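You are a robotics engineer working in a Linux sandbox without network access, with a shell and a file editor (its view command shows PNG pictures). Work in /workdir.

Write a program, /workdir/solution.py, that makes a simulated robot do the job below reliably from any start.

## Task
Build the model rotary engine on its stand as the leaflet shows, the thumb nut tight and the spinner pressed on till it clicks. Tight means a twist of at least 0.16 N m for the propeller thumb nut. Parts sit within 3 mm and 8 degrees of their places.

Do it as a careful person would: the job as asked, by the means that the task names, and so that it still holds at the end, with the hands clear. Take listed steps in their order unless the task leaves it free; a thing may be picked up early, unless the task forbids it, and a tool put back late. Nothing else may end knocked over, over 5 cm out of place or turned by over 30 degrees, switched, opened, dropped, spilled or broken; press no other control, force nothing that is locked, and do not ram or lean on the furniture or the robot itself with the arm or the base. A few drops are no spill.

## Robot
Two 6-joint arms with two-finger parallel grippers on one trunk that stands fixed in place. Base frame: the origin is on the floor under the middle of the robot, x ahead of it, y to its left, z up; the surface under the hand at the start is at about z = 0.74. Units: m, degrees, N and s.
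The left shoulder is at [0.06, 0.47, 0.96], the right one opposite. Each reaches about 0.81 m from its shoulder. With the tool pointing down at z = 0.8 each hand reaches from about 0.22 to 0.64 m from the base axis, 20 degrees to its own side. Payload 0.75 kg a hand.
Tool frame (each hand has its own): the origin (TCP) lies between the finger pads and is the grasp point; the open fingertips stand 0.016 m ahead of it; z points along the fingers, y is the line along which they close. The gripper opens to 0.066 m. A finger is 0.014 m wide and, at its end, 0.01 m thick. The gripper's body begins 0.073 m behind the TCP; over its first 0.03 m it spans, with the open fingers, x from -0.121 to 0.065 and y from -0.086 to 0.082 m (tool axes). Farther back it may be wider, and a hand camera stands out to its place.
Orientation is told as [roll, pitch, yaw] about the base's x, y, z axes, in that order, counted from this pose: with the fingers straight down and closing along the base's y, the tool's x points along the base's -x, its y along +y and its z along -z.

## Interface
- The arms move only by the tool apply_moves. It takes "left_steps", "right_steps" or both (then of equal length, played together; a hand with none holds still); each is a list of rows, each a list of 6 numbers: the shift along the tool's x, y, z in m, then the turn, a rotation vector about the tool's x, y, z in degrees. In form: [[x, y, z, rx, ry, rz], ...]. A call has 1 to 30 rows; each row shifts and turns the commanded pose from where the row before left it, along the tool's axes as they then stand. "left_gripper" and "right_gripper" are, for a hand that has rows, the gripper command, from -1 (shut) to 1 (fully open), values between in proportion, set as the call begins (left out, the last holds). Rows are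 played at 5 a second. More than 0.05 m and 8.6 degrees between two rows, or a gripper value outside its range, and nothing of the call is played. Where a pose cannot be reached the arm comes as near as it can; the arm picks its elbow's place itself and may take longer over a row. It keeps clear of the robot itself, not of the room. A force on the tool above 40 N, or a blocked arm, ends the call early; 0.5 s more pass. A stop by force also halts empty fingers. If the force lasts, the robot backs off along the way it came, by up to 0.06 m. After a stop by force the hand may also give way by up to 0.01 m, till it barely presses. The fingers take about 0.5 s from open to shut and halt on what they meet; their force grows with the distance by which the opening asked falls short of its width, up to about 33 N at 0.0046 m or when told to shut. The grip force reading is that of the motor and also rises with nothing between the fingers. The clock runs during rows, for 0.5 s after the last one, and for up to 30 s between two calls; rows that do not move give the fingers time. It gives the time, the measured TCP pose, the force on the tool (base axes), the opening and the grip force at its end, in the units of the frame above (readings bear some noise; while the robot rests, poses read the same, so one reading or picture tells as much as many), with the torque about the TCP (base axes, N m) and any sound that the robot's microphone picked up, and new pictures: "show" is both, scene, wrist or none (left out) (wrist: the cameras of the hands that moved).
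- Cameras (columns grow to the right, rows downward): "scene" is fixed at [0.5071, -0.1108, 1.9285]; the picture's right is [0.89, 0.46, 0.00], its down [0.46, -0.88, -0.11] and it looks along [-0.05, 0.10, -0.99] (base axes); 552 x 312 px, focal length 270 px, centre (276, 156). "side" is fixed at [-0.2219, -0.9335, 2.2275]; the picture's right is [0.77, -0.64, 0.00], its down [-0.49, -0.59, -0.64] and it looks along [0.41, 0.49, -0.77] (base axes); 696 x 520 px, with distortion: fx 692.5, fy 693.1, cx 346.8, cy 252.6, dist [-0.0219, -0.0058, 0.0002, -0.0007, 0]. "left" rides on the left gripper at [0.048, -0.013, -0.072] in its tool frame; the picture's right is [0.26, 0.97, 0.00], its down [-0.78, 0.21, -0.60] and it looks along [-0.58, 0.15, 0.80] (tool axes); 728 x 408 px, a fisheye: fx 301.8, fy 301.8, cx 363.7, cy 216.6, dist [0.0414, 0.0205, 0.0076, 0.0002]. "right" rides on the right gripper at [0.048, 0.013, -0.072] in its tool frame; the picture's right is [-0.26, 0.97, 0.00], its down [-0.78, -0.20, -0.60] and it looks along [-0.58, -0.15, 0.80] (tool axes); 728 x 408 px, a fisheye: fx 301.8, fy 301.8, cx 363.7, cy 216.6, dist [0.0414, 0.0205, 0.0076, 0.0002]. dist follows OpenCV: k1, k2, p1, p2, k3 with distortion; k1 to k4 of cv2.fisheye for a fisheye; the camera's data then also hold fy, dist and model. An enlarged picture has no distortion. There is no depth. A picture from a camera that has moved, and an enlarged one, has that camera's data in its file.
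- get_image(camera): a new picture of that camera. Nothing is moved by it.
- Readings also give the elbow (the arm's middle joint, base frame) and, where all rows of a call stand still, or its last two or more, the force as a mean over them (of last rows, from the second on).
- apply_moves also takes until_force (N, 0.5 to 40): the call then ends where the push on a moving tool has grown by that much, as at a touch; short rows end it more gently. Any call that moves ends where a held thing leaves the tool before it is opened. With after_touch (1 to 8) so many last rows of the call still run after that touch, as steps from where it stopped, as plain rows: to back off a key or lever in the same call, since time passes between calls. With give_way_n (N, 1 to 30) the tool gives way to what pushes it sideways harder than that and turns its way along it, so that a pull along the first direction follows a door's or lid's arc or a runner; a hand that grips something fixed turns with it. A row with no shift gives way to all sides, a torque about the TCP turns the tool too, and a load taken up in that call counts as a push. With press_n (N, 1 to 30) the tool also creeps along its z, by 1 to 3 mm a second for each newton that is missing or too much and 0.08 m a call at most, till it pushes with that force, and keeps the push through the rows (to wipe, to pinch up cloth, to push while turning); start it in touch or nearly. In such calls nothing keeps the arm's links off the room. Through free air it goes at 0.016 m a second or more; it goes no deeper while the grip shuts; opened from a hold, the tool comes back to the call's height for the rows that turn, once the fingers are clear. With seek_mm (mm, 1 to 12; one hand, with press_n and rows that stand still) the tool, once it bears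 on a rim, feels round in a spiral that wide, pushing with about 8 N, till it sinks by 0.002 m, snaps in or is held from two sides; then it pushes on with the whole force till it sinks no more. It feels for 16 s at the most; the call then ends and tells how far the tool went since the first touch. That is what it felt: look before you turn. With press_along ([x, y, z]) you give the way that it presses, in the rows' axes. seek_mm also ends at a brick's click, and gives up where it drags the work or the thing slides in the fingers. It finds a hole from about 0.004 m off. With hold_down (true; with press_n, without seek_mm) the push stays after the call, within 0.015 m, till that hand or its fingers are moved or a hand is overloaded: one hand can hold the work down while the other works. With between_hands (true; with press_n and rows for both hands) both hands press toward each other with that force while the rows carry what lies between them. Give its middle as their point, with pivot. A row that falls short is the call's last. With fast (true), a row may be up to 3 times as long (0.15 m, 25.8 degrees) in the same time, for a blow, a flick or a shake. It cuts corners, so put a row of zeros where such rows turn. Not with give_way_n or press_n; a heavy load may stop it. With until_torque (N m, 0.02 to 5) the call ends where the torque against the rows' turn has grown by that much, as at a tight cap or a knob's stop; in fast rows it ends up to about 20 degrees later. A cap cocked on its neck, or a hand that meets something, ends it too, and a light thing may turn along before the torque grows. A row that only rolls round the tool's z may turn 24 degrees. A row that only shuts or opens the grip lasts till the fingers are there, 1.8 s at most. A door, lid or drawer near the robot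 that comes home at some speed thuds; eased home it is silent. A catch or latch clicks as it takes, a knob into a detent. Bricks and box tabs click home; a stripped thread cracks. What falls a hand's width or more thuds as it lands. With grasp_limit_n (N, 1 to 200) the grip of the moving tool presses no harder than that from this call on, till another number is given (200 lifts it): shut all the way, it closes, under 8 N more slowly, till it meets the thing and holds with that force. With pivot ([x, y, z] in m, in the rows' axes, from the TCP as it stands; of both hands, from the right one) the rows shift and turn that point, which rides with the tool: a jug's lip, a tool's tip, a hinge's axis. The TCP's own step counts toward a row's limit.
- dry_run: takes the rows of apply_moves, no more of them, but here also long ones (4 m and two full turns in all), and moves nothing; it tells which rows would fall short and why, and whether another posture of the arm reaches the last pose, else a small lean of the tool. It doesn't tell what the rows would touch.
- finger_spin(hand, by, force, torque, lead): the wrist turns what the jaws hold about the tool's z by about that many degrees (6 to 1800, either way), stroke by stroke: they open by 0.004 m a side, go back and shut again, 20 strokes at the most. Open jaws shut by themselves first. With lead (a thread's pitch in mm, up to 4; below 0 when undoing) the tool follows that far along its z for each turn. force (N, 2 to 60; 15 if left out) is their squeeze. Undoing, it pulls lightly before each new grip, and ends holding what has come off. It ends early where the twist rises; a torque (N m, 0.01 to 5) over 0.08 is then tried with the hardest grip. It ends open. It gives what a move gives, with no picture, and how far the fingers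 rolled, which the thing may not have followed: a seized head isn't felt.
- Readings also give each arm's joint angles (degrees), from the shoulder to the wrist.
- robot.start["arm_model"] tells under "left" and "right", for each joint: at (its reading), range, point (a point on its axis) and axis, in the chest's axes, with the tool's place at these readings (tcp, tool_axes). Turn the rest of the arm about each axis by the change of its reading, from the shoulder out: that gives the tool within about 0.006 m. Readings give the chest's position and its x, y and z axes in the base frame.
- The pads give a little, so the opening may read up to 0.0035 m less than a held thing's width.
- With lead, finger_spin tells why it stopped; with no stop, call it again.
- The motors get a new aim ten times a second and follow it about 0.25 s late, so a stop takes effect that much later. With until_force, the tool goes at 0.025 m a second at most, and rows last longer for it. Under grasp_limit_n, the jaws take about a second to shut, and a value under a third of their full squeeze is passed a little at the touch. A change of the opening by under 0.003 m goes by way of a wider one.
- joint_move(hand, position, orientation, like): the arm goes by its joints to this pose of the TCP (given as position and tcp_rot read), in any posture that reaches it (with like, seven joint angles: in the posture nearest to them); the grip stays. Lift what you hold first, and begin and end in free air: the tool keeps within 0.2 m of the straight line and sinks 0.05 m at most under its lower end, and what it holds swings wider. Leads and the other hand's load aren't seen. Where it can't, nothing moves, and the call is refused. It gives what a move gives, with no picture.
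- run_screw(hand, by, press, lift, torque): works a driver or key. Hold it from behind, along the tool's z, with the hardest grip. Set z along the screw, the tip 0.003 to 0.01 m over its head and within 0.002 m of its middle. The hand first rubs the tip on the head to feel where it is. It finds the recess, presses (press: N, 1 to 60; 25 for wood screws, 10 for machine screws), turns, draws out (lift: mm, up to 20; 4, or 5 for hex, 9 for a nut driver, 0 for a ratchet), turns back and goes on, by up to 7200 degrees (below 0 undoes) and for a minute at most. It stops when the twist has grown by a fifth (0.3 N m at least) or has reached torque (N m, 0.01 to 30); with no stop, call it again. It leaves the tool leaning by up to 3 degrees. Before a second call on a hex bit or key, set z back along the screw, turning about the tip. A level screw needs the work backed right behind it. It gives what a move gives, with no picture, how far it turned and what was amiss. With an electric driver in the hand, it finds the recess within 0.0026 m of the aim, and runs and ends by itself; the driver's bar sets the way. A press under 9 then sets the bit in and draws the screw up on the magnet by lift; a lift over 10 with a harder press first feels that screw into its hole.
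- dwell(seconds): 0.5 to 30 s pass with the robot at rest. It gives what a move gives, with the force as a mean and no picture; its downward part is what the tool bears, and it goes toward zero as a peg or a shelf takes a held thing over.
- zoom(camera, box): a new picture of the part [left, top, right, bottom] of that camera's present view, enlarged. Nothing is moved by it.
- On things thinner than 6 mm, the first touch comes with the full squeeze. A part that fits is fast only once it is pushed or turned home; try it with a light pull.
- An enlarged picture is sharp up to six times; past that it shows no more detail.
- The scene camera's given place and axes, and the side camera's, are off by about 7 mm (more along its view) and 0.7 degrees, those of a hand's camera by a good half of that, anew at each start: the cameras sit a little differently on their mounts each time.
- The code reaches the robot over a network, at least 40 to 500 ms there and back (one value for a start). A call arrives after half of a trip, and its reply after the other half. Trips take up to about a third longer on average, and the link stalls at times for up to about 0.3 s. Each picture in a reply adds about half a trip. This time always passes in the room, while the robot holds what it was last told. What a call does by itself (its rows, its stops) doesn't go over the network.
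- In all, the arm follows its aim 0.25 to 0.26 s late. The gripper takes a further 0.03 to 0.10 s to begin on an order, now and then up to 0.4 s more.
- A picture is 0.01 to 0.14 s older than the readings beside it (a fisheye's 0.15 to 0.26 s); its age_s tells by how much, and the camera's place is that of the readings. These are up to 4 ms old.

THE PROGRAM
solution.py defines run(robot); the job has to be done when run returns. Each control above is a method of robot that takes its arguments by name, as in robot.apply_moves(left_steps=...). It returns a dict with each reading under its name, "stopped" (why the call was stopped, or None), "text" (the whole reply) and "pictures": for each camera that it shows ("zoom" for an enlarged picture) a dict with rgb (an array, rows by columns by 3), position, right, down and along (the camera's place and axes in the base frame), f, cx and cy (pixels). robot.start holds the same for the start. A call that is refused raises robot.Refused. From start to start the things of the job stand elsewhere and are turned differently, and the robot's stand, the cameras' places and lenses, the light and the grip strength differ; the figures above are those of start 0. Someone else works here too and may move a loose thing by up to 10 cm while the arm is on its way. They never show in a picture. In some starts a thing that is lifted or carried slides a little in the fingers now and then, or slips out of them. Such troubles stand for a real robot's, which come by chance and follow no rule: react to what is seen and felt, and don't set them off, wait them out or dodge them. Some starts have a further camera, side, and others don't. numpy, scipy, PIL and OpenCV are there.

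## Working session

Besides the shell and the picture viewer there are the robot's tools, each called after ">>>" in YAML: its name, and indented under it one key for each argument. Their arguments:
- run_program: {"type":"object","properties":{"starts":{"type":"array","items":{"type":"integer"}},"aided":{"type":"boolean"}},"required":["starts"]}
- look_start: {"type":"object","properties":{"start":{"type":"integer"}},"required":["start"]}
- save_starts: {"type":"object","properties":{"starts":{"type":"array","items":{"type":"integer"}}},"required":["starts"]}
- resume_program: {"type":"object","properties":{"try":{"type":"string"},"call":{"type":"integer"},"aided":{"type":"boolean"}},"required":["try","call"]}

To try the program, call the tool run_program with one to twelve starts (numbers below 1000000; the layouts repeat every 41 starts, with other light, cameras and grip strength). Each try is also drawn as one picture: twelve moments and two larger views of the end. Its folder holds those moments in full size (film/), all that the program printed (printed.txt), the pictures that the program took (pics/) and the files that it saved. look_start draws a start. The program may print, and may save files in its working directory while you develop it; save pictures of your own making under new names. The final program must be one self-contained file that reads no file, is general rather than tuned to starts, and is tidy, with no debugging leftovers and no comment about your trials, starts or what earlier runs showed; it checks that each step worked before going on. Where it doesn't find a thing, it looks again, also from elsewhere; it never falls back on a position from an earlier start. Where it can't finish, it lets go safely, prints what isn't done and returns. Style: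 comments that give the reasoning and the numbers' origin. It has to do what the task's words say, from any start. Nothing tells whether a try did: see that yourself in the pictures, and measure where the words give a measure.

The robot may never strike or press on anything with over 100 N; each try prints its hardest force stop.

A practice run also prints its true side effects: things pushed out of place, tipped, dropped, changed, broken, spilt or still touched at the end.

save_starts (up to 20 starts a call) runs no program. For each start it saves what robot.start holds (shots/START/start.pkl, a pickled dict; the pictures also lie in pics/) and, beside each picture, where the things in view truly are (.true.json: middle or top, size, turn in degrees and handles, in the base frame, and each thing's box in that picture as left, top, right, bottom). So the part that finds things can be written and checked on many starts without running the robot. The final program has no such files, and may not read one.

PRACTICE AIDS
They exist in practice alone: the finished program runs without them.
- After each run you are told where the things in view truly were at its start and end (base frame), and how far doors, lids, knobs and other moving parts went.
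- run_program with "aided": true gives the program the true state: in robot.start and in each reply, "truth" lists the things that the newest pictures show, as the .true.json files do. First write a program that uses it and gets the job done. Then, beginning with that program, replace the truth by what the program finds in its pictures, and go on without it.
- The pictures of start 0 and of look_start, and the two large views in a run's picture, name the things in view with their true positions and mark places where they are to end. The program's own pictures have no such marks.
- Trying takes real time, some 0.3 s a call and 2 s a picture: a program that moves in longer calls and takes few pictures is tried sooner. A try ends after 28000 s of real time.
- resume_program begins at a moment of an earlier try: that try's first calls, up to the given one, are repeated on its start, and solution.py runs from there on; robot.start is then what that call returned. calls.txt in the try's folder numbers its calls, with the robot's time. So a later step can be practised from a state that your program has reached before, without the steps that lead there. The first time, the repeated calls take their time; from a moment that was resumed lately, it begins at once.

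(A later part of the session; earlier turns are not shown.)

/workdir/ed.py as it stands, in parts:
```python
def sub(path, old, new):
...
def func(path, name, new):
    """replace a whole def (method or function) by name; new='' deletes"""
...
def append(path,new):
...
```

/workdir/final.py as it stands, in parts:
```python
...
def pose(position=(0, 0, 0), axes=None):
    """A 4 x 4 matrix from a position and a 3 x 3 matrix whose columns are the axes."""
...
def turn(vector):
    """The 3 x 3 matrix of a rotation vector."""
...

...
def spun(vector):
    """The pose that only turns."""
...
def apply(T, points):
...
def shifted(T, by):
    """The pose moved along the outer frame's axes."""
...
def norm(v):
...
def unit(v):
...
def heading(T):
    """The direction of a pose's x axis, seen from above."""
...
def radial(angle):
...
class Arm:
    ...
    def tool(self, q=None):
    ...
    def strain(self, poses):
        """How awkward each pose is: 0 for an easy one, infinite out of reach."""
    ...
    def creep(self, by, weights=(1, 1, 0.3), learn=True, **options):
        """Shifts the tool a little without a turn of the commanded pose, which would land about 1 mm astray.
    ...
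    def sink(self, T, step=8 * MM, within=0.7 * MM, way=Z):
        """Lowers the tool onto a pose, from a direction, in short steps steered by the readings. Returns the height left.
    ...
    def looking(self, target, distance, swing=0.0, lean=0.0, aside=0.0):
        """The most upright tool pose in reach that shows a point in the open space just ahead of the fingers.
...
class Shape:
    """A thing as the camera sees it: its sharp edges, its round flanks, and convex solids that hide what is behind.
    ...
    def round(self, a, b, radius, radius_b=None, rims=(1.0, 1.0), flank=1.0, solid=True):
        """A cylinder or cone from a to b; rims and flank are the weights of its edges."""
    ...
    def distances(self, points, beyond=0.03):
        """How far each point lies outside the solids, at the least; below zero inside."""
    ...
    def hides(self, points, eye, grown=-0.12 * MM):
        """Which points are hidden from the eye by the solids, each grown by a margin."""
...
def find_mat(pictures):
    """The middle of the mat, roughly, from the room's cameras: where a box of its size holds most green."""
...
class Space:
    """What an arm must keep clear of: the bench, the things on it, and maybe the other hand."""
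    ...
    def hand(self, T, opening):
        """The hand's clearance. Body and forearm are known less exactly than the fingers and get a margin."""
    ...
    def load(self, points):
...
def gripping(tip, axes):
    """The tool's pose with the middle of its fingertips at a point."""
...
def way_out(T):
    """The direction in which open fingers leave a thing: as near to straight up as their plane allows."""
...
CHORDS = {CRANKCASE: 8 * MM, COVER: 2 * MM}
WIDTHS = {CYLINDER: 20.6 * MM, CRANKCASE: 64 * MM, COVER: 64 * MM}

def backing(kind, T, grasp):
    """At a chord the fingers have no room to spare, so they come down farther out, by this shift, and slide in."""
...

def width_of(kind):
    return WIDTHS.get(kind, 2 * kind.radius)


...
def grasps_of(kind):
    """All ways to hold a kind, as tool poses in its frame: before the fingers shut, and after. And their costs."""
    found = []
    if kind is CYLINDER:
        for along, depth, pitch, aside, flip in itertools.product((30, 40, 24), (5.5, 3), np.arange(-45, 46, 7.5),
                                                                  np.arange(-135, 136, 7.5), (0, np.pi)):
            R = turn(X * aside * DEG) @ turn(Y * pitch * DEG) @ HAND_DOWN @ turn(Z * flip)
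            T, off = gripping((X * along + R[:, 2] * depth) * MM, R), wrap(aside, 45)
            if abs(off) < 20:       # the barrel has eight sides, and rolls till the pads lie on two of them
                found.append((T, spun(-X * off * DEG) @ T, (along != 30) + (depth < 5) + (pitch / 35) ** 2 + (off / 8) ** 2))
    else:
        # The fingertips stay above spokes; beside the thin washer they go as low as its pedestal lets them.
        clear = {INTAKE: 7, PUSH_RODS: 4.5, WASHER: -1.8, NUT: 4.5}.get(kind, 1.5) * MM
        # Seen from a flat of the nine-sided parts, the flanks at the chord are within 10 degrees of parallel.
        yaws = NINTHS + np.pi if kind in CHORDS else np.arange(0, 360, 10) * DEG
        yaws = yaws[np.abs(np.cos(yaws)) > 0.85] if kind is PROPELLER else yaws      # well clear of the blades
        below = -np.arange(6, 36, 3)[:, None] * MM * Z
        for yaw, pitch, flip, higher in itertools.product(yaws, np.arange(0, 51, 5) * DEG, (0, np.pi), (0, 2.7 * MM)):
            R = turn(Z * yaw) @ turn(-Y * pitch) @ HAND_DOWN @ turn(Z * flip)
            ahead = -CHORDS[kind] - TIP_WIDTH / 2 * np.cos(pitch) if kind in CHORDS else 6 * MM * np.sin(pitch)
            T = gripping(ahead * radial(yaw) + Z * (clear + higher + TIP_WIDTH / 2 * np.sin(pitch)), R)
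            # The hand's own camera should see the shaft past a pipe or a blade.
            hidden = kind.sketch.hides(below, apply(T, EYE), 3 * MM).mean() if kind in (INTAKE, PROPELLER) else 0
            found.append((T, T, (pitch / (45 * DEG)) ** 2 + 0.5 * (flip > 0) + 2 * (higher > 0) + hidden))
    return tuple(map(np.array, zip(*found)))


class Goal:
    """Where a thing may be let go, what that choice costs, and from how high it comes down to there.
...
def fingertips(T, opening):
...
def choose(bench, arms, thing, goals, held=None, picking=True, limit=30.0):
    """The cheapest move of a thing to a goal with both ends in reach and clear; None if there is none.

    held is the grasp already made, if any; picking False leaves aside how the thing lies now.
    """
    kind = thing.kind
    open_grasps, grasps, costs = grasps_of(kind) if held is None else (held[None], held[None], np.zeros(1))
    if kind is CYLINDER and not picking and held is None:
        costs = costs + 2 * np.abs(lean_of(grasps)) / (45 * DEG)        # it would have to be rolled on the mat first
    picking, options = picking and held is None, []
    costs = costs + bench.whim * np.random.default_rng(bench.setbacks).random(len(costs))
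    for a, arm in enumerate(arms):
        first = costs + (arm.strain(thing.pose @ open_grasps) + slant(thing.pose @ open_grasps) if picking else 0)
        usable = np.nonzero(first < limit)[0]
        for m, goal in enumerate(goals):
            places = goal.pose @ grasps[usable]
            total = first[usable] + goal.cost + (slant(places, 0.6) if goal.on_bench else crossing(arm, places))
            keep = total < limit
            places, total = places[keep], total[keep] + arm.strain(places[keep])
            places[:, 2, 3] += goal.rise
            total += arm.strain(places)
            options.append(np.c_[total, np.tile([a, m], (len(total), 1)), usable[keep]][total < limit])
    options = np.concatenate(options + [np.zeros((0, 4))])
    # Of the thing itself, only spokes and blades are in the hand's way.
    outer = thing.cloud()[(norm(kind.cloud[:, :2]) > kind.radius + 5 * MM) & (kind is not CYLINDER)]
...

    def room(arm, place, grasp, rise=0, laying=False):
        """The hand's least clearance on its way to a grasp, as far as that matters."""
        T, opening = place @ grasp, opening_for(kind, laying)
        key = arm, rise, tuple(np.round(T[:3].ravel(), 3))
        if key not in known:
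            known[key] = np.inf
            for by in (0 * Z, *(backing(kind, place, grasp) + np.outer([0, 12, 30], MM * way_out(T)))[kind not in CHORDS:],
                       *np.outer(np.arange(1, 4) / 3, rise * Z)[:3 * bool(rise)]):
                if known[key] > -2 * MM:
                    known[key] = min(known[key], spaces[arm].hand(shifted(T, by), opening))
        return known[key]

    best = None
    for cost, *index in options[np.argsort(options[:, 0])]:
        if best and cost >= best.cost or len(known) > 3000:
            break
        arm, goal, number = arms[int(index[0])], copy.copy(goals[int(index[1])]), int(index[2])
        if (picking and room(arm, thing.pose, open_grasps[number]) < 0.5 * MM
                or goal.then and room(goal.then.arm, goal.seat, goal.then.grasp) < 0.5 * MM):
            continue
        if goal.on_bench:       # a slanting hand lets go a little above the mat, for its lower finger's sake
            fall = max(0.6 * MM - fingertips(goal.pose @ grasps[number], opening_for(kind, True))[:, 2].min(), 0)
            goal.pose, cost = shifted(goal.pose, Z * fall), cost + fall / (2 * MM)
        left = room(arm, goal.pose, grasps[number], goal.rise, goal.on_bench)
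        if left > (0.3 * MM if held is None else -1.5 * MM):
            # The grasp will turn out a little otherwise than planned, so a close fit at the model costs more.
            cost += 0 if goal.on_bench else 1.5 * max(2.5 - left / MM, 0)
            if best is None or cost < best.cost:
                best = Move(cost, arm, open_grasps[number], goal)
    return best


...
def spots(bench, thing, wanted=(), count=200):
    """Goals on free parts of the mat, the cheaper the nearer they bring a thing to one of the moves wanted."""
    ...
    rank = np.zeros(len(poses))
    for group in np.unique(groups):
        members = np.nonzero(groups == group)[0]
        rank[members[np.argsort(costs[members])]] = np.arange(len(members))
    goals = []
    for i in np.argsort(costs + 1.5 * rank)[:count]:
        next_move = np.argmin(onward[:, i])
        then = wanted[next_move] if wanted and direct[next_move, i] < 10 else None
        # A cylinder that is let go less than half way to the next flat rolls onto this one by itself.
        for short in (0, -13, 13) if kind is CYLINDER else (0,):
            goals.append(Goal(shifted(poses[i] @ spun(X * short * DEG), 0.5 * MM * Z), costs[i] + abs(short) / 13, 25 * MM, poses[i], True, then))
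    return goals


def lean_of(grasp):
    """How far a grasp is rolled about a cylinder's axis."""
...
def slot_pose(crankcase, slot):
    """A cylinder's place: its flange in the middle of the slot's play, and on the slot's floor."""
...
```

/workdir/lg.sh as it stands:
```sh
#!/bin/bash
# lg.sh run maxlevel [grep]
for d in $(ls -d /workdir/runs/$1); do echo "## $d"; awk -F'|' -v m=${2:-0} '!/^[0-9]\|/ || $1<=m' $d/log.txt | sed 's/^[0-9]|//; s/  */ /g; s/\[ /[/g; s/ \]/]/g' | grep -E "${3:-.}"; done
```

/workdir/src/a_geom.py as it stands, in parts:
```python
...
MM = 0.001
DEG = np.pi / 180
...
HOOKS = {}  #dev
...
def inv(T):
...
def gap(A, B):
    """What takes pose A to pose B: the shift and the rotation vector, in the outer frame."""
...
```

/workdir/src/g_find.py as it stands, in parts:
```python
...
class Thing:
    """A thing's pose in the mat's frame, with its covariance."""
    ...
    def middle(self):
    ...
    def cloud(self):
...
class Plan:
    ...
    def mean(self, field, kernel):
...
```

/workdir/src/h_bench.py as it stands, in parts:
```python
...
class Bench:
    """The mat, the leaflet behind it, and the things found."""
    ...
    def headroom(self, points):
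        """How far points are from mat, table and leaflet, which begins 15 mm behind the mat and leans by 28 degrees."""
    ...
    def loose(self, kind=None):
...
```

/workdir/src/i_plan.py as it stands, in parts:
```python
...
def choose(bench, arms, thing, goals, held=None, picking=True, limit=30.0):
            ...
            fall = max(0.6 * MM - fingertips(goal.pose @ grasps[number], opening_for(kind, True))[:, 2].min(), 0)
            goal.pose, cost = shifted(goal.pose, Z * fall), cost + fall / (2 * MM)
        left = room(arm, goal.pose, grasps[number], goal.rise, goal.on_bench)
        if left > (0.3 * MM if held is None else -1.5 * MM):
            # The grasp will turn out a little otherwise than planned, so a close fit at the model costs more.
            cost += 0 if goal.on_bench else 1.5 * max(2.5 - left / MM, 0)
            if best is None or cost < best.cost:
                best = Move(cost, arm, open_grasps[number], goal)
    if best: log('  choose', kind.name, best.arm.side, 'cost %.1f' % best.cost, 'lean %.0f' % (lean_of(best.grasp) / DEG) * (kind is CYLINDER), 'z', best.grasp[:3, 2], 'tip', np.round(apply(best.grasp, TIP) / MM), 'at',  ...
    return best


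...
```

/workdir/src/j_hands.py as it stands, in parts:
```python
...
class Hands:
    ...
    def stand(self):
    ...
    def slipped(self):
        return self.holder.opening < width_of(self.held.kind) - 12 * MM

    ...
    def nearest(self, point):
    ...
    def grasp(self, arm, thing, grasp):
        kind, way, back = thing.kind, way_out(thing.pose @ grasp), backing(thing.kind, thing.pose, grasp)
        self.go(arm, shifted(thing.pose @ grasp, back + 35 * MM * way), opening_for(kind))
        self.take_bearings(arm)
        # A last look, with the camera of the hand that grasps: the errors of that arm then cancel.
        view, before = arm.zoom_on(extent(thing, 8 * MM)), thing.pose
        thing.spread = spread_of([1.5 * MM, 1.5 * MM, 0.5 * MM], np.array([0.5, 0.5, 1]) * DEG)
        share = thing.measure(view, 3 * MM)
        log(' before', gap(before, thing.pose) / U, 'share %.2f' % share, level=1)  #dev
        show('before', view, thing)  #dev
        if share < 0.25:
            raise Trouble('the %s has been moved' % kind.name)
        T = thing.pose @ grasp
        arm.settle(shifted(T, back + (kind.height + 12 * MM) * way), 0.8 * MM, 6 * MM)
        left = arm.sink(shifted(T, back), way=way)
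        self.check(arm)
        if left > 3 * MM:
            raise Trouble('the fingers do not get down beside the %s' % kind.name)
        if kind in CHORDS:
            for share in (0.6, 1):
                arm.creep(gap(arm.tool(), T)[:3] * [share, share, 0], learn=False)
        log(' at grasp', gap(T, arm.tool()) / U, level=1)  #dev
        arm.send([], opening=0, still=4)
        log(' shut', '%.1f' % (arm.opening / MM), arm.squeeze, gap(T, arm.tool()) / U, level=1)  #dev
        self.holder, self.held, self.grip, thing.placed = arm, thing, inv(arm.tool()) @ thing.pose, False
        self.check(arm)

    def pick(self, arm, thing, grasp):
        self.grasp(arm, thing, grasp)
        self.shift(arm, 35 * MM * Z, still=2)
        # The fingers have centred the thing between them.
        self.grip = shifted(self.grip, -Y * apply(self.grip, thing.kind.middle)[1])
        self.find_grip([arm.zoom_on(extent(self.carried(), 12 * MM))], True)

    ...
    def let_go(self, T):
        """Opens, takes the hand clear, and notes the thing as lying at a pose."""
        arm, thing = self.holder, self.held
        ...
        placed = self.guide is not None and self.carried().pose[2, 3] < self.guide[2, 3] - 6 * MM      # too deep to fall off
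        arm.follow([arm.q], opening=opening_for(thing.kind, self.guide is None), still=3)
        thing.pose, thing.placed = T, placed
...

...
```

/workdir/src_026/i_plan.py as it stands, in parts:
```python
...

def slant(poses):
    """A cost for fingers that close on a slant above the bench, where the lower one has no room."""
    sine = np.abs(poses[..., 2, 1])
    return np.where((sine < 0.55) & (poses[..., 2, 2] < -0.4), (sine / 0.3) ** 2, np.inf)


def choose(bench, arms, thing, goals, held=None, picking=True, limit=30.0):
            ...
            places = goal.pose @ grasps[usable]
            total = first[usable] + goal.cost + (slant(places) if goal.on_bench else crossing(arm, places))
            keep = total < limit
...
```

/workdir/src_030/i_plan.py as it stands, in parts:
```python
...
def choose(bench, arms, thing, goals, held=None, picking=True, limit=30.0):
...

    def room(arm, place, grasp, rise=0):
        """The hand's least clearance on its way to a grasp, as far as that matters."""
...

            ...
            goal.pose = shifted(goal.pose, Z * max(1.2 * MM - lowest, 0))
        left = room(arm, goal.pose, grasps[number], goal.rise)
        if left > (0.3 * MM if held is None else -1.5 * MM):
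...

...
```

View /workdir/v/b.png

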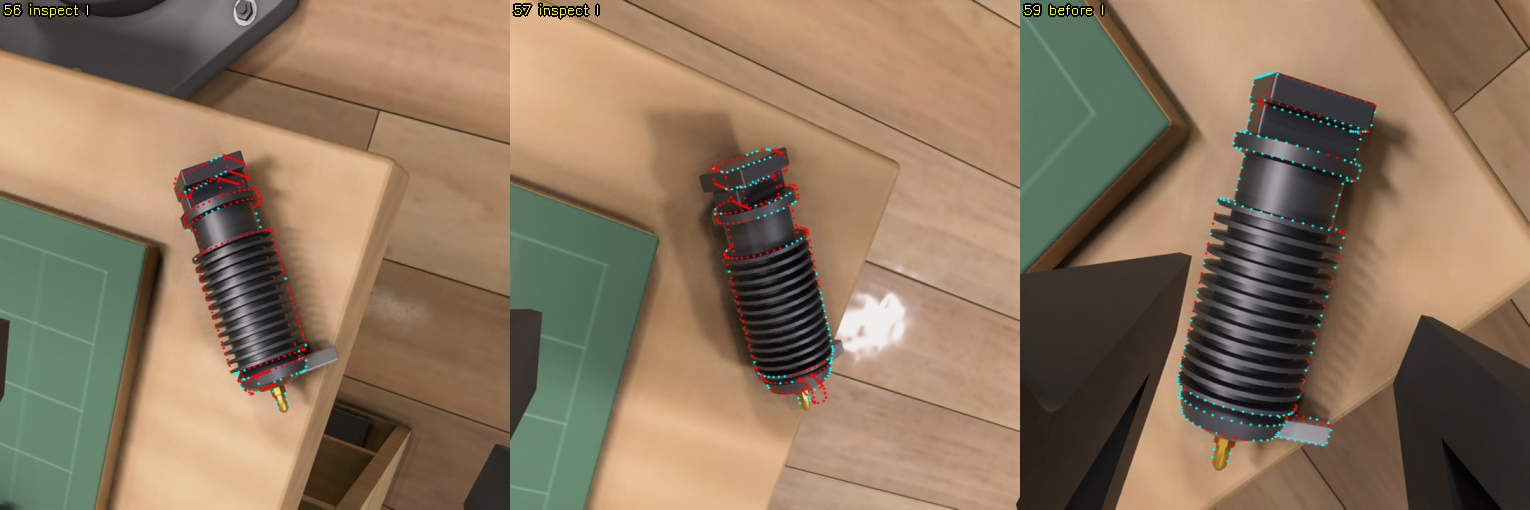

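View /workdir/v/a.png

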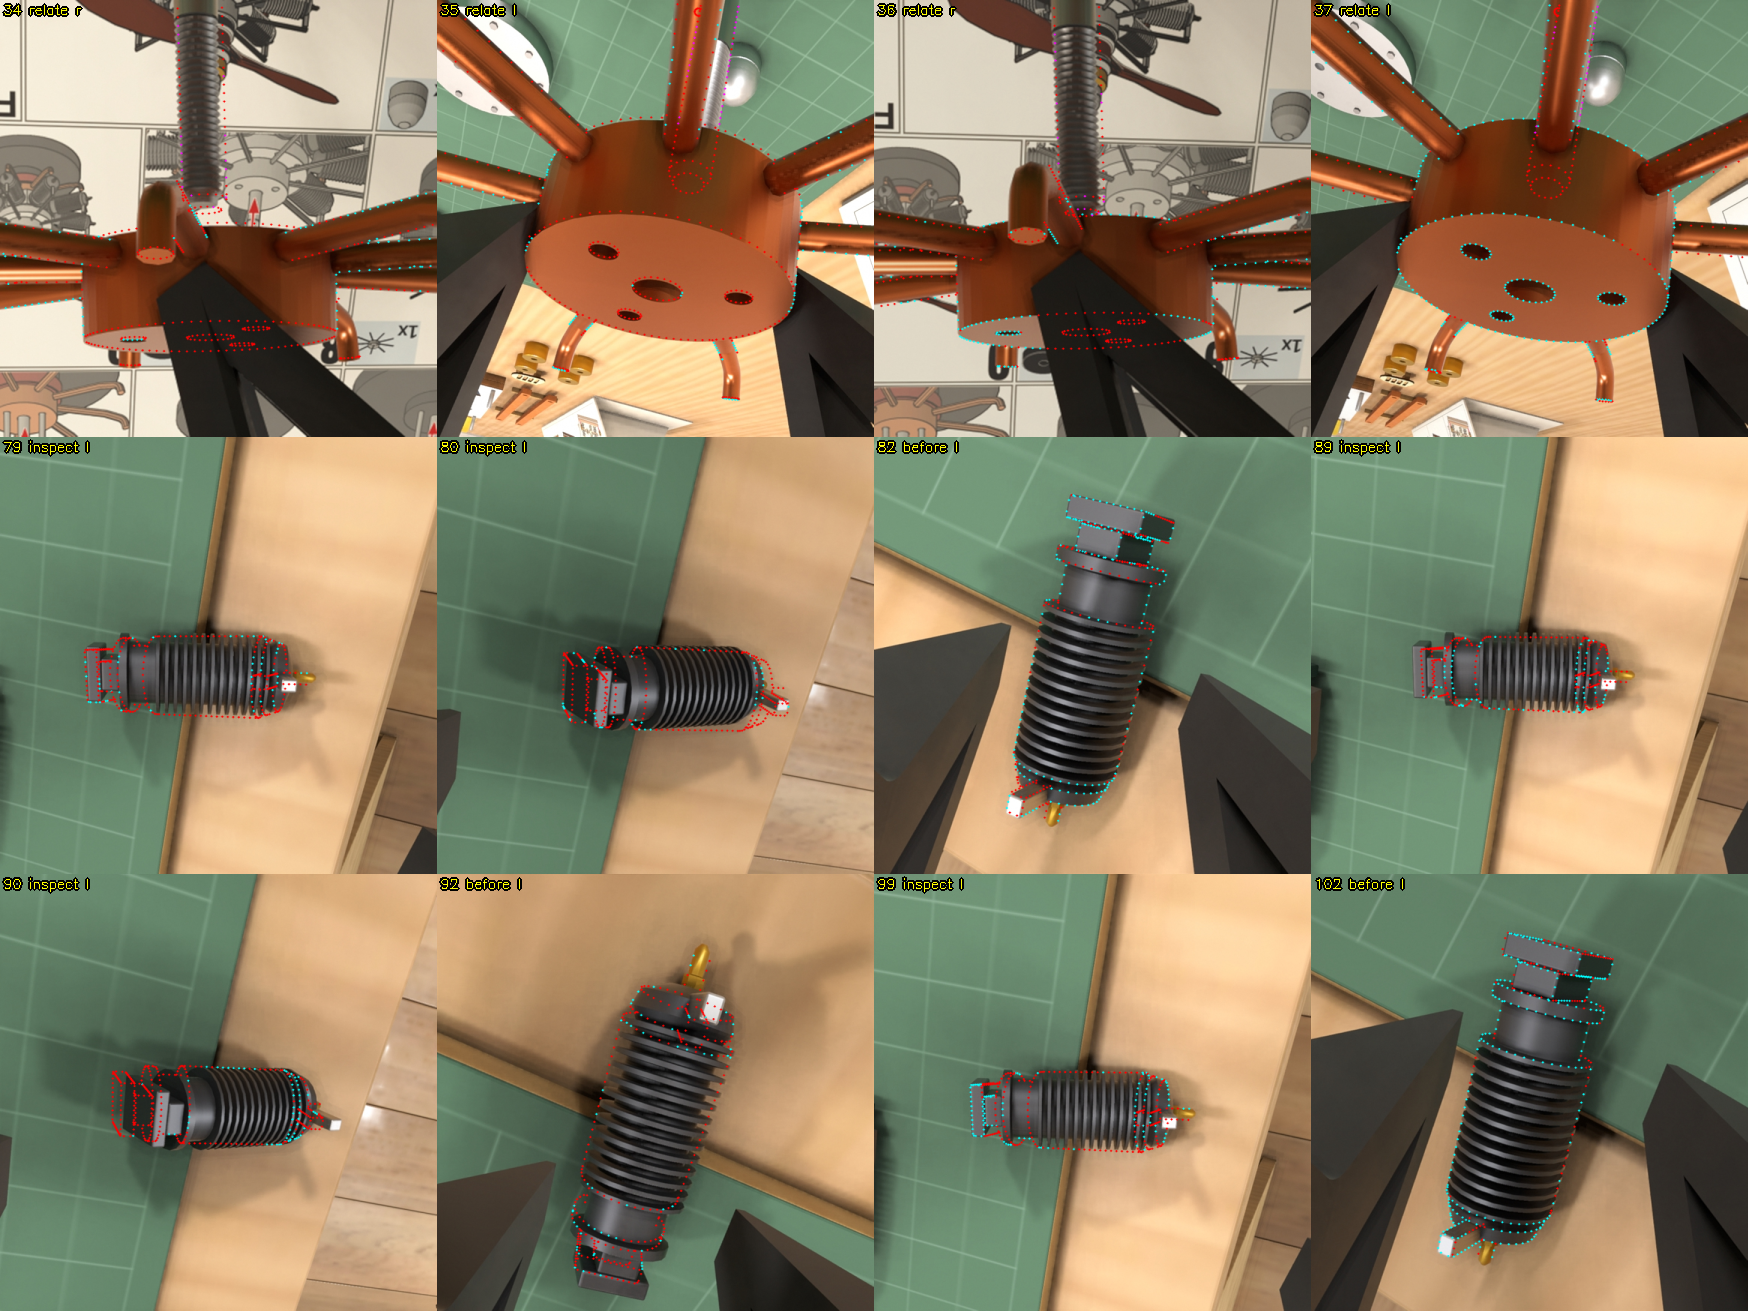

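```bash
cd /workdir; cat > e40.py <<'E'
from ed import *
sub('i_plan','''def width_of(kind):
    return WIDTHS.get(kind, 2 * kind.radius)
''','''def endwise(grasp):
    """Whether a grasp takes a cylinder by its two ends. Only so can it be rolled and set down flat."""
    return np.abs(grasp[..., 0, 1]) > 0.8


def width_of(kind, grasp):
    return CYLINDER_LENGTH if kind is CYLINDER and endwise(grasp) else WIDTHS.get(kind, 2 * kind.radius)
''')
sub('i_plan','''WIDTHS = {CYLINDER''','''CYLINDER_LENGTH = 60.5 * MM
WIDTHS = {CYLINDER''')
func('i_plan','opening_for','''
def opening_for(kind, grasp=np.eye(4)):
    return min(width_of(kind, grasp) + (8 if kind is CYLINDER else 11) * MM, FULL_OPENING)
''')
sub('i_plan','''(along != 30) + (depth < 5) + (pitch / 35) ** 2 + (off / 8) ** 2))
''','''(along != 30) + (depth < 5) + (pitch / 35) ** 2 + (off / 8) ** 2))
        for aside, pitch, quarter in itertools.product(np.arange(-180, 180, 7.5) * DEG, (0, -5, 5), (90 * DEG, -90 * DEG)):
            R = turn(X * aside) @ turn(Y * pitch * DEG) @ HAND_DOWN @ turn(Z * quarter)
            T = gripping(X * CYLINDER_LENGTH / 2 + R[:, 2] * 6 * MM, R)
            found.append((T, T, 1 + abs(pitch) / 2))
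''')
func('i_plan','slant','''
def slant(poses):
    """A cost for a hand that leans over the bench, and most for fingers that close on a slant: the lower one has no room."""
    sine, upright = np.abs(poses[..., 2, 1]), -poses[..., 2, 2]
    return np.where((sine < 0.45) & (upright > 0.4), (sine / 0.25) ** 2 + 2 * (1 - upright), np.inf)
''')
sub('i_plan','''    picking, options = picking and held is None, []
''','''    if kind is CYLINDER and goals and not goals[0].on_bench:
        costs = np.where(endwise(grasps), np.inf, costs)
    picking, options = picking and held is None, []
''')
sub('i_plan','(slant(places, 0.6) if','(slant(places) if')
sub('i_plan','''    def room(arm, place, grasp, rise=0, laying=False):''','''    def room(arm, place, grasp, rise=0):''')
sub('i_plan','opening_for(kind, laying)','opening_for(kind, grasp)')
sub('i_plan','''        if goal.on_bench:       # a slanting hand lets go a little above the mat, for its lower finger's sake
            fall = max(0.6 * MM - fingertips(goal.pose @ grasps[number], opening_for(kind, True))[:, 2].min(), 0)''','''        if goal.on_bench:       # fingertips that reach below the thing must let it go a little above the mat
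            fall = max(0.6 * MM - fingertips(goal.pose @ grasps[number], opening_for(kind, grasps[number]))[:, 2].min(), 0)''')
sub('i_plan','goal.rise, goal.on_bench)','goal.rise)')
sub('i_plan','''        # A cylinder that is let go less than half way to the next flat rolls onto this one by itself.
        for short in (0, -13, 13) if kind is CYLINDER else (0,):
            goals.append(Goal(shifted(poses[i] @ spun(X * short * DEG), 0.5 * MM * Z), costs[i] + abs(short) / 13, 25 * MM, poses[i], True, then))
''','''        goals.append(Goal(poses[i], costs[i], 25 * MM, on_bench=True, then=then))
''')
sub('i_plan',"'lean %.0f' % (lean_of(best.grasp) / DEG) * (kind is CYLINDER)","('end ' * int(endwise(best.grasp)) + 'lean %.0f' % (lean_of(best.grasp) / DEG)) * (kind is CYLINDER)")
sub('j_hands','width_of(self.held.kind) - 12','width_of(self.held.kind, inv(self.grip)) - 12')
sub('j_hands','35 * MM * way), opening_for(kind))','35 * MM * way), opening_for(kind, grasp))')
sub('j_hands','opening_for(thing.kind, self.guide is None)','opening_for(thing.kind, inv(self.grip))')
sub('j_hands','apply(self.grip, thing.kind.middle)[1])','apply(self.grip @ grasp, TIP)[1])')
sub('j_hands','''                arm.creep(gap(arm.tool(), T)[:3] * [share, share, 0], learn=False)
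''','''                arm.creep(gap(arm.tool(), T)[:3] * [share, share, 0], learn=False)
        if kind is COVER:       # so flat that a fingertip's leading corner meets it only with the other one on the mat
            arm.sink(shifted(T, -2 * MM * Z), 2.5 * MM)
''')
E
python3 e40.py; cat > t22.py <<'E'
from dev3 import *
HOOKS['log']=lambda *a,**k:0
for s in (410,415):
    job,n=pickle.load(open('runs/030_start%d/ck_crankcase.pkl'%s,'rb')); b=job.bench
    case=b.all(CRANKCASE)[0]; b.things=[t for t in b.things if t.placed]
    for i in range(9):
        t=Thing(CYLINDER,slot_pose(case.pose,i),None); t.placed=True; b.things.append(t)
    c=job.stand.pose[:3,3]; print(s,c)
    screen=Shape()
    for t in b.things: screen.add(t.kind.sketch,t.pose)
    for az in range(0,181,30):
        row=[]
        for r in (95,110,125,140,160):
            p=c*[1,1,0]+r*MM*radial(np.array(az*DEG)); ok=0; hid=[]
            for yaw in (0,45,90,135):
                R=turn(Z*(az+yaw)*DEG); t=Thing(CYLINDER,pose(p-R@CYLINDER.middle+Z*10.5*MM,R),None)
                og,g,co=grasps_of(CYLINDER); good=False
                for arm in job.arms:
                    cost=co+arm.strain(t.pose@og)+slant(t.pose@og); sp=Space(b,arm)
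                    for k in np.argsort(cost)[:60]:
                        T=t.pose@og[k]
                        if cost[k]<12 and all(sp.hand(shifted(T,way_out(T)*h*MM),opening_for(CYLINDER,og[k]))>0.5*MM for h in (0,12,30)): good=True; break
                ok+=good
                arm=job.nearest(p)
                for aside in (-18,18):
                    T=arm.looking(t.middle,0.2,0,8*DEG,aside*DEG)
                    if T is not None: hid.append(screen.hides(t.cloud()[::9],(T@arm.seat)[:3,3],0.0).mean())
            row.append('%d/4 h%.2f'%(ok,np.mean(hid)))
        print(az,row)
E
time python3 t22.py
```

```text
410 [ 0.51  0.02 -0.  ]
0 ['0/4 h0.36', '0/4 h0.20', '0/4 h0.05', '0/4 h0.04', '0/4 h0.00']
30 ['1/4 h0.14', '1/4 h0.02', '1/4 h0.00', '2/4 h0.00', '2/4 h0.00']
60 ['3/4 h0.12', '3/4 h0.01', '4/4 h0.00', '4/4 h0.00', '4/4 h0.00']
90 ['3/4 h0.04', '4/4 h0.00', '4/4 h0.00', '4/4 h0.00', '4/4 h0.00']
120 ['3/4 h0.00', '4/4 h0.00', '4/4 h0.00', '4/4 h0.00', '4/4 h0.00']
150 ['4/4 h0.00', '4/4 h0.00', '4/4 h0.00', '4/4 h0.00', '4/4 h0.00']
180 ['4/4 h0.00', '4/4 h0.00', '4/4 h0.00', '4/4 h0.00', '4/4 h0.00']
415 [ 0.57 -0.02  0.  ]
0 ['0/4 h0.58', '0/4 h0.37', '0/4 h0.34', '0/4 h0.33', '0/4 h0.24']
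30 ['0/4 h0.45', '0/4 h0.34', '0/4 h0.09', '0/4 h0.00', '0/4 h0.00']
60 ['2/4 h0.01', '3/4 h0.00', '3/4 h0.00', '4/4 h0.00', '4/4 h0.00']
90 ['4/4 h0.00', '4/4 h0.00', '4/4 h0.00', '4/4 h0.00', '4/4 h0.00']
120 ['4/4 h0.00', '4/4 h0.00', '4/4 h0.00', '4/4 h0.00', '4/4 h0.00']
150 ['4/4 h0.00', '4/4 h0.00', '4/4 h0.00', '4/4 h0.00', '4/4 h0.00']
180 ['4/4 h0.00', '4/4 h0.00', '4/4 h0.00', '4/4 h0.00', '4/4 h0.00']
real	1m7.946s
user	1m6.685s
sys	0m0.359s
```

```bash
cd /workdir; ls shots | tr '\n' ' '; sed -n 33,80p dev2.py; cat > t23.py <<'E'
from dev3 import *
HOOKS['log']=lambda *a,**k:print(*a)
for s in (410,411,432):
    job,n=pickle.load(open('runs/030_start%d/ck_survey.pkl'%s,'rb')); b=job.bench
    c=job.stand.pose[:3,3]; print(s,c,b.leaflet,b.middle)
    for t in b.loose(CYLINDER):
        if norm((t.middle-c)[:2])<0.16 and t.middle[0]>c[0]:
            t0=time.time(); print(t.middle/MM,heading(t.pose)/DEG); m=choose(b,job.arms,t,spots(b,t)); print(bool(m),time.time()-t0)
E
python3 t23.py
```

```text
0 1 10 11 12 13 14 15 16 17 18 19 2 20 21 22 23 24 25 26 27 28 29 3 30 31 32 33 34 35 36 37 38 39 4 5 6 7 8 9 def view_png(f):
    p=json.load(open(f[:-4]+'.json')); p['rgb']=cv2.imread(f)[...,::-1].copy(); return View(p)
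def ortho(v,C,T,ur,vr,res=0.1):
    """resample plane z=0 of pose T (world) over ranges in mm, with ruler"""
    u=np.arange(ur[0],ur[1],res); w=np.arange(vr[1],vr[0],-res); G=np.stack(np.meshgrid(u,w),-1)
    P=np.concatenate([G*MM,np.zeros(G.shape[:2]+(1,))],-1); px=v.project(apply(inv(C)@T,P)).astype(np.float32)
    o=cv2.remap(v.rgb,px,None,cv2.INTER_CUBIC)[...,::-1].copy(); st=5 if ur[1]-ur[0]<90 else 10
    for a in range(int(np.ceil(ur[0]/st)*st),int(ur[1]),st):
        x=int((a-ur[0])/res); cv2.putText(o,str(a),(x-6,o.shape[0]-4),0,0.35,(0,255,255),1)
        for b in range(int(np.ceil(vr[0]/st)*st),int(vr[1]),st):
            y=int((vr[1]-b)/res); cv2.drawMarker(o,(x,y),(255,0,255),0,3); cv2.putText(o,str(b),(1,y+4),0,0.35,(0,255,255),1)
    return o
def on_plane(v,C,px,z=0):
    d=v.rays(px)@C[:3,:3].T; return C[:3,3]+d*((z-C[2,3])/d[...,2])[...,None]
def overlay(v,items,cover=None,im=None):
    im=v.rgb[...,::-1].copy() if im is None else im
    for k,(sh,T) in enumerate(items):
        e=seen_edges(v,sh,T,cover)
        if not len(e[0]): continue
        px,n=edge_pixels(v,T,*e[:2]); off,st=edges_near(v,px,n,4); ok=(st/(1+(off/2)**2)**2).max(1)>0.35
        for p,o in zip(px,ok): cv2.circle(im,tuple(np.int32(np.round(p*16))),20,[(255,255,0),(255,0,255),(0,255,255)][k%3] if o else (0,0,255),-1,cv2.LINE_AA,4)
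    return im
410 [ 0.51  0.02 -0.  ] (np.float64(-0.19499999999999884), np.float64(0.26500000000000157)) [0.47 0.02 0.  ]
[505.46 151.34  10.5 ] -66.00000000000004
  choose cylinder left cost 0.1 lean 0 z [ 0.  0. -1.] tip [30.  0. -6.] at [491. 169.  10.] roll 0 2
True 4.1941869258880615
[599.03 104.68  10.5 ] 78.0
  choose cylinder left cost 1.5 end lean -23 z [ 0.   -0.38 -0.92] tip [30. -2. -6.] at [619. 149.  10.] roll 45 2
True 3.6002273559570312
[599.42  26.99  10.5 ] -90.00000000000001
False 2.8214962482452393
411 [0.51 0.02 0.  ] (np.float64(-0.17499999999999882), np.float64(0.2850000000000016)) [0.47 0.02 0.  ]
[513.25 141.05  10.5 ] 40.0
  choose cylinder left cost 0.0 lean 0 z [ 0.  0. -1.] tip [30.  0. -6.] at [501. 179.  10.] roll 0 2
True 3.4583349227905273
[613.83  34.68  10.5 ] -106.0
False 2.7229061126708984
432 [ 0.55 -0.02 -0.  ] (np.float64(-0.5349999999999991), np.float64(0.20500000000000151)) [ 0.51 -0.02  0.  ]
```

```bash
cd /workdir; ls shots/0 shots/0/pics; python3 - <<'E'
import json,glob
d=json.load(open(glob.glob('/workdir/shots/0/pics/*scene*.true.json')[0]))
print(type(d), list(d)[:5] if isinstance(d,dict) else len(d))
L=d if isinstance(d,list) else d.get('things')
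for t in L: print({k:v for k,v in t.items() if k!='box'})
E
cat t6.py | head -40
```

```text
shots/0:
pics
start.pkl

shots/0/pics:
000_left.json
000_left.png
000_left.true.json
000_right.json
000_right.png
000_right.true.json
000_scene.json
000_scene.png
000_scene.true.json
000_side.json
000_side.png
000_side.true.json
<class 'dict'> ['time_s', 'things']
{'name': 'mounting ring', 'centre': [0.612, 0.283, 0.755], 'size': [0.052, 0.052, 0.012], 'yaw': -115.0, 'tilt': 0, 'foot_top_z': [0.749, 0.761]}
{'name': 'intake pipe ring', 'centre': [0.572, 0.431, 0.757], 'size': [0.148, 0.151, 0.016], 'yaw': 117.0, 'tilt': 0, 'foot_top_z': [0.749, 0.765]}
{'name': 'crankcase', 'centre': [0.469, -0.242, 0.759], 'size': [0.068, 0.069, 0.02], 'yaw': -31.0, 'tilt': 0, 'foot_top_z': [0.749, 0.769]}
{'name': 'finned cylinder', 'centre': [0.501, 0.292, 0.763], 'size': [0.054, 0.021, 0.028], 'yaw': -153.0, 'tilt': 0, 'foot_top_z': [0.749, 0.777]}
{'name': 'finned cylinder', 'centre': [0.421, 0.149, 0.763], 'size': [0.054, 0.021, 0.028], 'yaw': -177.0, 'tilt': 0, 'foot_top_z': [0.749, 0.777]}
{'name': 'finned cylinder', 'centre': [0.321, 0.322, 0.763], 'size': [0.054, 0.021, 0.028], 'yaw': 128.0, 'tilt': 0, 'foot_top_z': [0.749, 0.777]}
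{'name': 'finned cylinder', 'centre': [0.534, 0.226, 0.763], 'size': [0.054, 0.021, 0.028], 'yaw': 93.0, 'tilt': 0, 'foot_top_z': [0.749, 0.777]}
{'name': 'finned cylinder', 'centre': [0.598, 0.108, 0.763], 'size': [0.054, 0.021, 0.028], 'yaw': 78.0, 'tilt': 0, 'foot_top_z': [0.749, 0.777]}
{'name': 'finned cylinder', 'centre': [0.598, 0.032, 0.763], 'size': [0.054, 0.021, 0.028], 'yaw': -89.0, 'tilt': 0, 'foot_top_z': [0.749, 0.777]}
{'name': 'finned cylinder', 'centre': [0.403, 0.419, 0.763], 'size': [0.054, 0.021, 0.028], 'yaw': -7.0, 'tilt': 0, 'foot_top_z': [0.749, 0.777]}
{'name': 'finned cylinder', 'centre': [0.303, 0.194, 0.763], 'size': [0.054, 0.021, 0.028], 'yaw': 7.0, 'tilt': 0, 'foot_top_z': [0.749, 0.777]}
{'name': 'finned cylinder', 'centre': [0.504, 0.158, 0.763], 'size': [0.054, 0.021, 0.028], 'yaw': -66.0, 'tilt': 0, 'foot_top_z': [0.749, 0.777]}
{'name': 'crankcase cover', 'centre': [0.466, -0.094, 0.754], 'size': [0.066, 0.067, 0.01], 'yaw': 168.0, 'tilt': 0, 'foot_top_z': [0.749, 0.759]}
{'name': 'push rod ring', 'centre': [0.65, -0.318, 0.756], 'size': [0.154, 0.156, 0.014], 'yaw': 156.0, 'tilt': 7, 'foot_top_z': [0.737, 0.775]}
{'name': 'propeller boss', 'centre': [0.411, -0.42, 0.75], 'size': [0.038, 0.038, 0.01], 'yaw': -43.0, 'tilt': 16, 'foot_top_z': [0.738, 0.762]}
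{'name': 'wooden propeller', 'centre': [0.342, 0.025, 0.765], 'size': [0.26, 0.034, 0.014], 'yaw': -90.0, 'tilt': 0, 'foot_top_z': [0.758, 0.772]}
from data import *
from h_bench import *
import time,sys; HOOKS["log"]=lambda *a,**k:0
for s in map(int,sys.argv[1:]):
    A,V=load(s); t0=time.time(); d=tie(A,V); V=[v for v in V if v.tag=='survey']; b=Bench(V[0].mid); b.search(V); dt=time.time()-t0
    pickle.dump([(t.kind.name,t.pose,t.spread,t.merit) for t in b.things],open('v/things%d.pkl'%s,'wb'))
    Tt=truth(s); ring=[t for t in Tt if t['name']=='mounting ring'][0]; off=b.all(RING)[0].middle-ring['centre']; o=[]
    for t in Tt:
        c=np.array(t['centre'])+off; cs=[x for x in b.things if x.kind.name==NAMES[t['name']]]
        cen=lambda x:apply(x.pose,[0.027,0,0.0036]) if x.kind is CYLINDER else x.middle
        x=min(cs,key=lambda x:norm(cen(x)-c)) if cs else None
        if x is None or norm(cen(x)-c)>0.015: o.append('MISS %s t%d'%(t['name'],t['tilt'])); continue
        e=(cen(x)-c)/MM; dy=wrap(heading(x.pose)-t['yaw']*DEG,2*np.pi/x.kind.fold)/DEG if x.kind.fold else 0
        if norm(e[:2])>3 or abs(dy)>4 or x.kind is not CYLINDER and (abs(e[2])>3 or abs(x.tilt/DEG-t['tilt'])>4): o.append('%s %s yaw%d t%d/%d m%.2f'%(t['name'][:14],e.round(),dy,x.tilt/DEG,t['tilt'],x.merit))
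    print(s,'%.0fs'%dt,'tie',d/MM,'minmerit %.2f'%min(t.merit for t in b.things if t.kind not in(PEG,PEDESTAL)),' '.join('%s:%s'%(k.name[:4],','.join('%.2f/z%d/t%d'%(t.merit,t.pose[2,3]/MM,t.tilt/DEG) for t in b.all(k))) for k in(NUT,WASHER,SPINNER)),len(b.all(PEDESTAL)),len(b.all(PEG)),'\n   ',o)
```

```bash
cd /workdir; grep -n "NAMES" data.py | head -2; cat > lay.py <<'E'
from dev3 import *
import json
HOOKS['log']=lambda *a,**k:0
NM={'mounting ring':RING,'intake pipe ring':INTAKE,'crankcase':CRANKCASE,'finned cylinder':CYLINDER,'crankcase cover':COVER,'push rod ring':PUSH_RODS,'propeller boss':BOSS,'wooden propeller':PROPELLER}
def kind_of(n):
    return NM.get(n) or (WASHER if 'washer' in n else NUT if 'nut' in n else SPINNER if 'spinner' in n else STAND if 'stand' in n else None)
JOB=pickle.load(open('/workdir/runs/030_start410/ck_survey.pkl','rb'))[0]
def layout(s):
    L=json.load(open('/workdir/shots/%d/pics/000_scene.true.json'%s))['things']; th=[]
    for t in L:
        k=kind_of(t['name'])
        if k is None: continue
        c=np.array(t['centre'])-[0,0,.749]; R=turn(Z*t['yaw']*DEG); foot=t['foot_top_z'][0]-.749
        if k is CYLINDER: T=pose(c*[1,1,0]-R@[.027,0,0]+Z*(10.5*MM+(foot if t['tilt']<3 or t['tilt']>40 else 0)),R)
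        else: T=pose(c*[1,1,0]+Z*(foot if t['tilt']<3 else max(c[2]-k.height/2,0)),R)
        x=Thing(k,T,None); x.true_tilt=t['tilt']; th.append(x)
    return th
def bench_of(s,st=None):
    th=layout(s); stand=[t for t in th if t.kind is STAND]
    if not stand: return None,th
    c=stand[0].pose[:3,3]; b=Bench(c*[1,1,0]-35*MM*X,JOB.arms); b.things=th; stand[0].placed=True; b.leaflet=(c[1]-0.22,c[1]+0.265)
    return b,th
E
python3 - <<'E'
import json
for s in (0,1): print([ (t['name'],t['centre']) for t in json.load(open('/workdir/shots/%d/pics/000_scene.true.json'%s))['things']][16:])
E
```

```text
26:NAMES={'mounting ring':'mounting ring','intake pipe ring':'intake pipe ring','crankcase':'crankcase','finned cylinder':'cylinder','crankcase cover':'crankcase cover','push rod ring':'push rod ring','propeller boss':'propeller boss','wooden propeller':'propeller'}
[]
[]
```

```bash
cd /workdir; python3 - <<'E'
import json,pickle
for s in (0,1,5):
  for c in ('scene','side'):
    try: print(s,c,[ (t['name'],t['centre']) for t in json.load(open('/workdir/shots/%d/pics/000_%s.true.json'%(s,c)))['things'] if 'cyl' not in t['name']][6:])
    except Exception as e: print(e)
E
ls v/things*.pkl | tr '\n' ' '; grep -n "def truth" -A8 data.py
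```

```text
0 scene [('wooden propeller', [0.342, 0.025, 0.765])]
0 side [('wooden propeller', [0.342, 0.025, 0.765])]
1 scene [('wooden propeller', [0.342, 0.025, 0.765])]
1 side [('wooden propeller', [0.342, 0.025, 0.765])]
5 scene [('wooden propeller', [0.376, -0.216, 0.764])]
5 side [('wooden propeller', [0.376, -0.216, 0.764])]
v/things0.pkl v/things11.pkl v/things13.pkl v/things14.pkl v/things17.pkl v/things2.pkl v/things22.pkl v/things31.pkl v/things37.pkl v/things39.pkl v/things4.pkl v/things5.pkl 12:def truth(s):
13-    T={}
14-    for f in glob.glob('/workdir/shots/%d/pics/*.true.json'%(s%41)):
15-        for t in json.load(open(f))['things']: T[(t['name'],tuple(t['centre']))]=t
16-    return list(T.values())
17-def tie(A,V):
18-    from h_bench import Bench,STAND
19-    p={}
20-    for side in A:
```

```bash
cd /workdir; cat >> lay.py <<'E'
def bench_of(s):
    th=layout(s); st=pickle.load(open('/workdir/shots/%d/start.pkl'%s,'rb'))
    m=find_mat([st['pictures'][n] for n in ('scene','side') if n in st['pictures']])
    c=np.array([np.round((m[0]+.035-.505)/.02)*.02+.505,np.round(m[1]/.02)*.02,0])
    stand=Thing(STAND,pose(c,turn(Z*30*DEG)),None); stand.placed=True
    b=Bench(c-35*MM*X,JOB.arms); b.things=[stand]+th; b.leaflet=(c[1]-0.22,c[1]+0.265)
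    return b
def pickable(b,t,limit=30):
    og,g,co=grasps_of(t.kind); best=None
    outer = t.cloud()[(norm(t.kind.cloud[:, :2]) > t.kind.radius + 5 * MM) & (t.kind is not CYLINDER)]
    for arm in JOB.arms:
        cost=co+arm.strain(t.pose@og)+slant(t.pose@og); sp=Space(b,arm,[t],more=[outer])
        for k in np.argsort(cost)[:400]:
            if cost[k]>=(best[0] if best else limit): break
            T=t.pose@og[k]
            if all(sp.hand(shifted(T,way_out(T)*h*MM+backing(t.kind,t.pose,og[k])*(h>0)),opening_for(t.kind,og[k]))>0.5*MM for h in (0,12,30)): best=(cost[k],arm.side,k); break
    return best
E
cat > t24.py <<'E'
from lay import *
for s in range(40):
    b=bench_of(s); c=b.things[0].pose[:3,3]; o=[]
    for t in b.loose():
        d=t.middle-c
        if t.middle[0]<0.54: continue
        p=pickable(b,t)
        if p is None or p[0]>6: o.append('%s(%d,%d y%d) %s'%(t.kind.name[:6],t.middle[0]/MM,t.middle[1]/MM,heading(t.pose)/DEG,'NONE' if p is None else '%.0f'%p[0]))
    print(s,np.round(c[:2]/MM),o,flush=True)
E
time python3 t24.py
```

```text
0 [505.   0.] ['cylind(598,31 y-89) 8']
1 [505.  40.] ['cylind(612,40 y-105) NONE']
2 [505.  40.] []
3 [505.  20.] []
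4 [485. 120.] []
5 [545. -20.] []
6 [485.  80.] []
7 [505.  20.] []
8 [505. 120.] []
9 [485.  20.] []
10 [485. 100.] []
11 [505. 180.] []
12 [505. 140.] []
13 [545.  20.] []
14 [505.  40.] []
15 [545.  20.] []
16 [485. 120.] []
17 [565. -20.] []
18 [505.  80.] []
19 [485. 180.] []
20 [505. 120.] []
21 [505.  40.] []
22 [565. -40.] []
23 [485. -20.] []
24 [505.  40.] []
25 [565. 120.] []
26 [505.  20.] []
27 [485.  20.] []
28 [505. 140.] []
29 [485.  40.] []
30 [505. -20.] []
31 [545.  80.] []
32 [445.  80.] []
33 [505.  40.] []
34 [505.  20.] []
35 [505. 120.] []
36 [505.  80.] []
37 [445.  80.] []
38 [505.  40.] []
39 [485.  20.] []
real	0m16.569s
user	0m16.024s
sys	0m0.435s
```

```bash
cd /workdir; cat > t25.py <<'E'
from lay import *
def terms(sp,T,opening):
    self=sp
    local = apply(inv(T), self.points)
    folded = np.c_[local[:, 0], np.abs(local[:, 1]) - opening / 2, local[:, 2]]
    fingers, body = fingertips(T, opening), apply(T, BODY_CORNERS[self.arm.side])
    wrist = apply(T, -0.2 * Z)
    forearm = wrist + np.outer([0, 0.05, 0.1], unit(self.arm.shoulder + 0.25 * Z - wrist))
    d=BODIES[self.arm.side].distances(local); 
    return np.round(np.array([FINGER.distances(folded).min(initial=0.03), self.bench.headroom(fingers).min(), d.min(initial=0.03) - 3 * MM, self.bench.headroom(body).min() - 6 * MM, self.tree.query(forearm)[0].min() - 0.045])/MM), np.round(self.points[d.argmin()]/MM)
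for s in (410,411):
    job,n=pickle.load(open('runs/030_start%d/ck_survey.pkl'%s,'rb')); b=job.bench
    t=min(b.loose(CYLINDER),key=lambda t:norm(t.middle-[.61,.03,0])); og,g,co=grasps_of(CYLINDER)
    for arm in job.arms:
        cost=co+arm.strain(t.pose@og)+slant(t.pose@og); sp=Space(b,arm,[t]); print(s,arm.side,np.isfinite(cost).sum(),arm.shoulder)
        R=[]
        for k in np.argsort(cost)[:600]:
            if not np.isfinite(cost[k]): break
            T=t.pose@og[k]; R.append((min(sp.hand(shifted(T,way_out(T)*h*MM),opening_for(t.kind,og[k])) for h in (0,12,30)),k))
        for r,k in sorted(R,reverse=True)[:4]:
            T=t.pose@og[k]; print('  %.1f cost %.1f'%(r/MM,cost[k]),endwise(og[k]),T[:3,2],T[:3,0],np.round(apply(og[k],TIP)/MM),*terms(sp,T,opening_for(t.kind,og[k])))
E
python3 t25.py; ./lg.sh "030*start432" 1 'TROUBLE|inspect|choose' | awk -F'|' '($1>=2315 && $1<=2380)' | cut -c1-170;  ./lg.sh "030*start432" 2 'pic' | awk -F'|' '($1>=2315 && $1<=2330)' | tr '\n' ';'
```

```text
410 right 0 [ 0.06 -0.47  0.21]
410 left 0 [0.06 0.47 0.21]
411 right 0 [ 0.06 -0.47  0.21]
411 left 20 [0.06 0.47 0.21]
  -5.5 cost 4.2 True [ 0.56 -0.25 -0.79] [-0.76  0.22 -0.61] [31.  4. -5.] [ 9.  0. -6. 33. 22.] [518.  26.  84.]
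  -8.2 cost 4.1 True [ 0.56 -0.25 -0.79] [ 0.76 -0.22  0.61] [31.  4. -5.] [ 9.  0. -8.  9. 22.] [518.  26.  81.]
  -11.6 cost 4.6 True [ 0.65 -0.28 -0.7 ] [-0.68  0.19 -0.71] [31.  4. -4.] [  6.   1. -10.  20.  27.] [518.  26.  74.]
  -14.0 cost 4.8 True [ 0.65 -0.28 -0.7 ] [ 0.68 -0.19  0.71] [31.  4. -4.] [  6.   1. -13. -12.  29.] [519.  28.  67.]
2327|3824 inspect cylinder [658.07 111.98 11.94] z [-0.1 0.03 0.99] merit 0.67
2327|3824 TROUBLE no hand can take the cylinder as it lies
2352|3866 inspect cylinder [660.64 112.1 11.84] z [-0. -0.01 1.] merit 0.67
2352|3866 TROUBLE no hand can take the cylinder as it lies
2376|3906 inspect cylinder [657.7 112.07 11.36] z [-0.01 0.01 1.] merit 0.68
2376|3906 TROUBLE no hand can take the cylinder as it lies
2315|3801 pic 418 placed;2315|3801 pic 419 placed;2319|3815 pic 420 bearings;2324|3821 pic 421 bearings;2327|3824 pic 422 inspect;2327|3824 pic 423 inspect;
```

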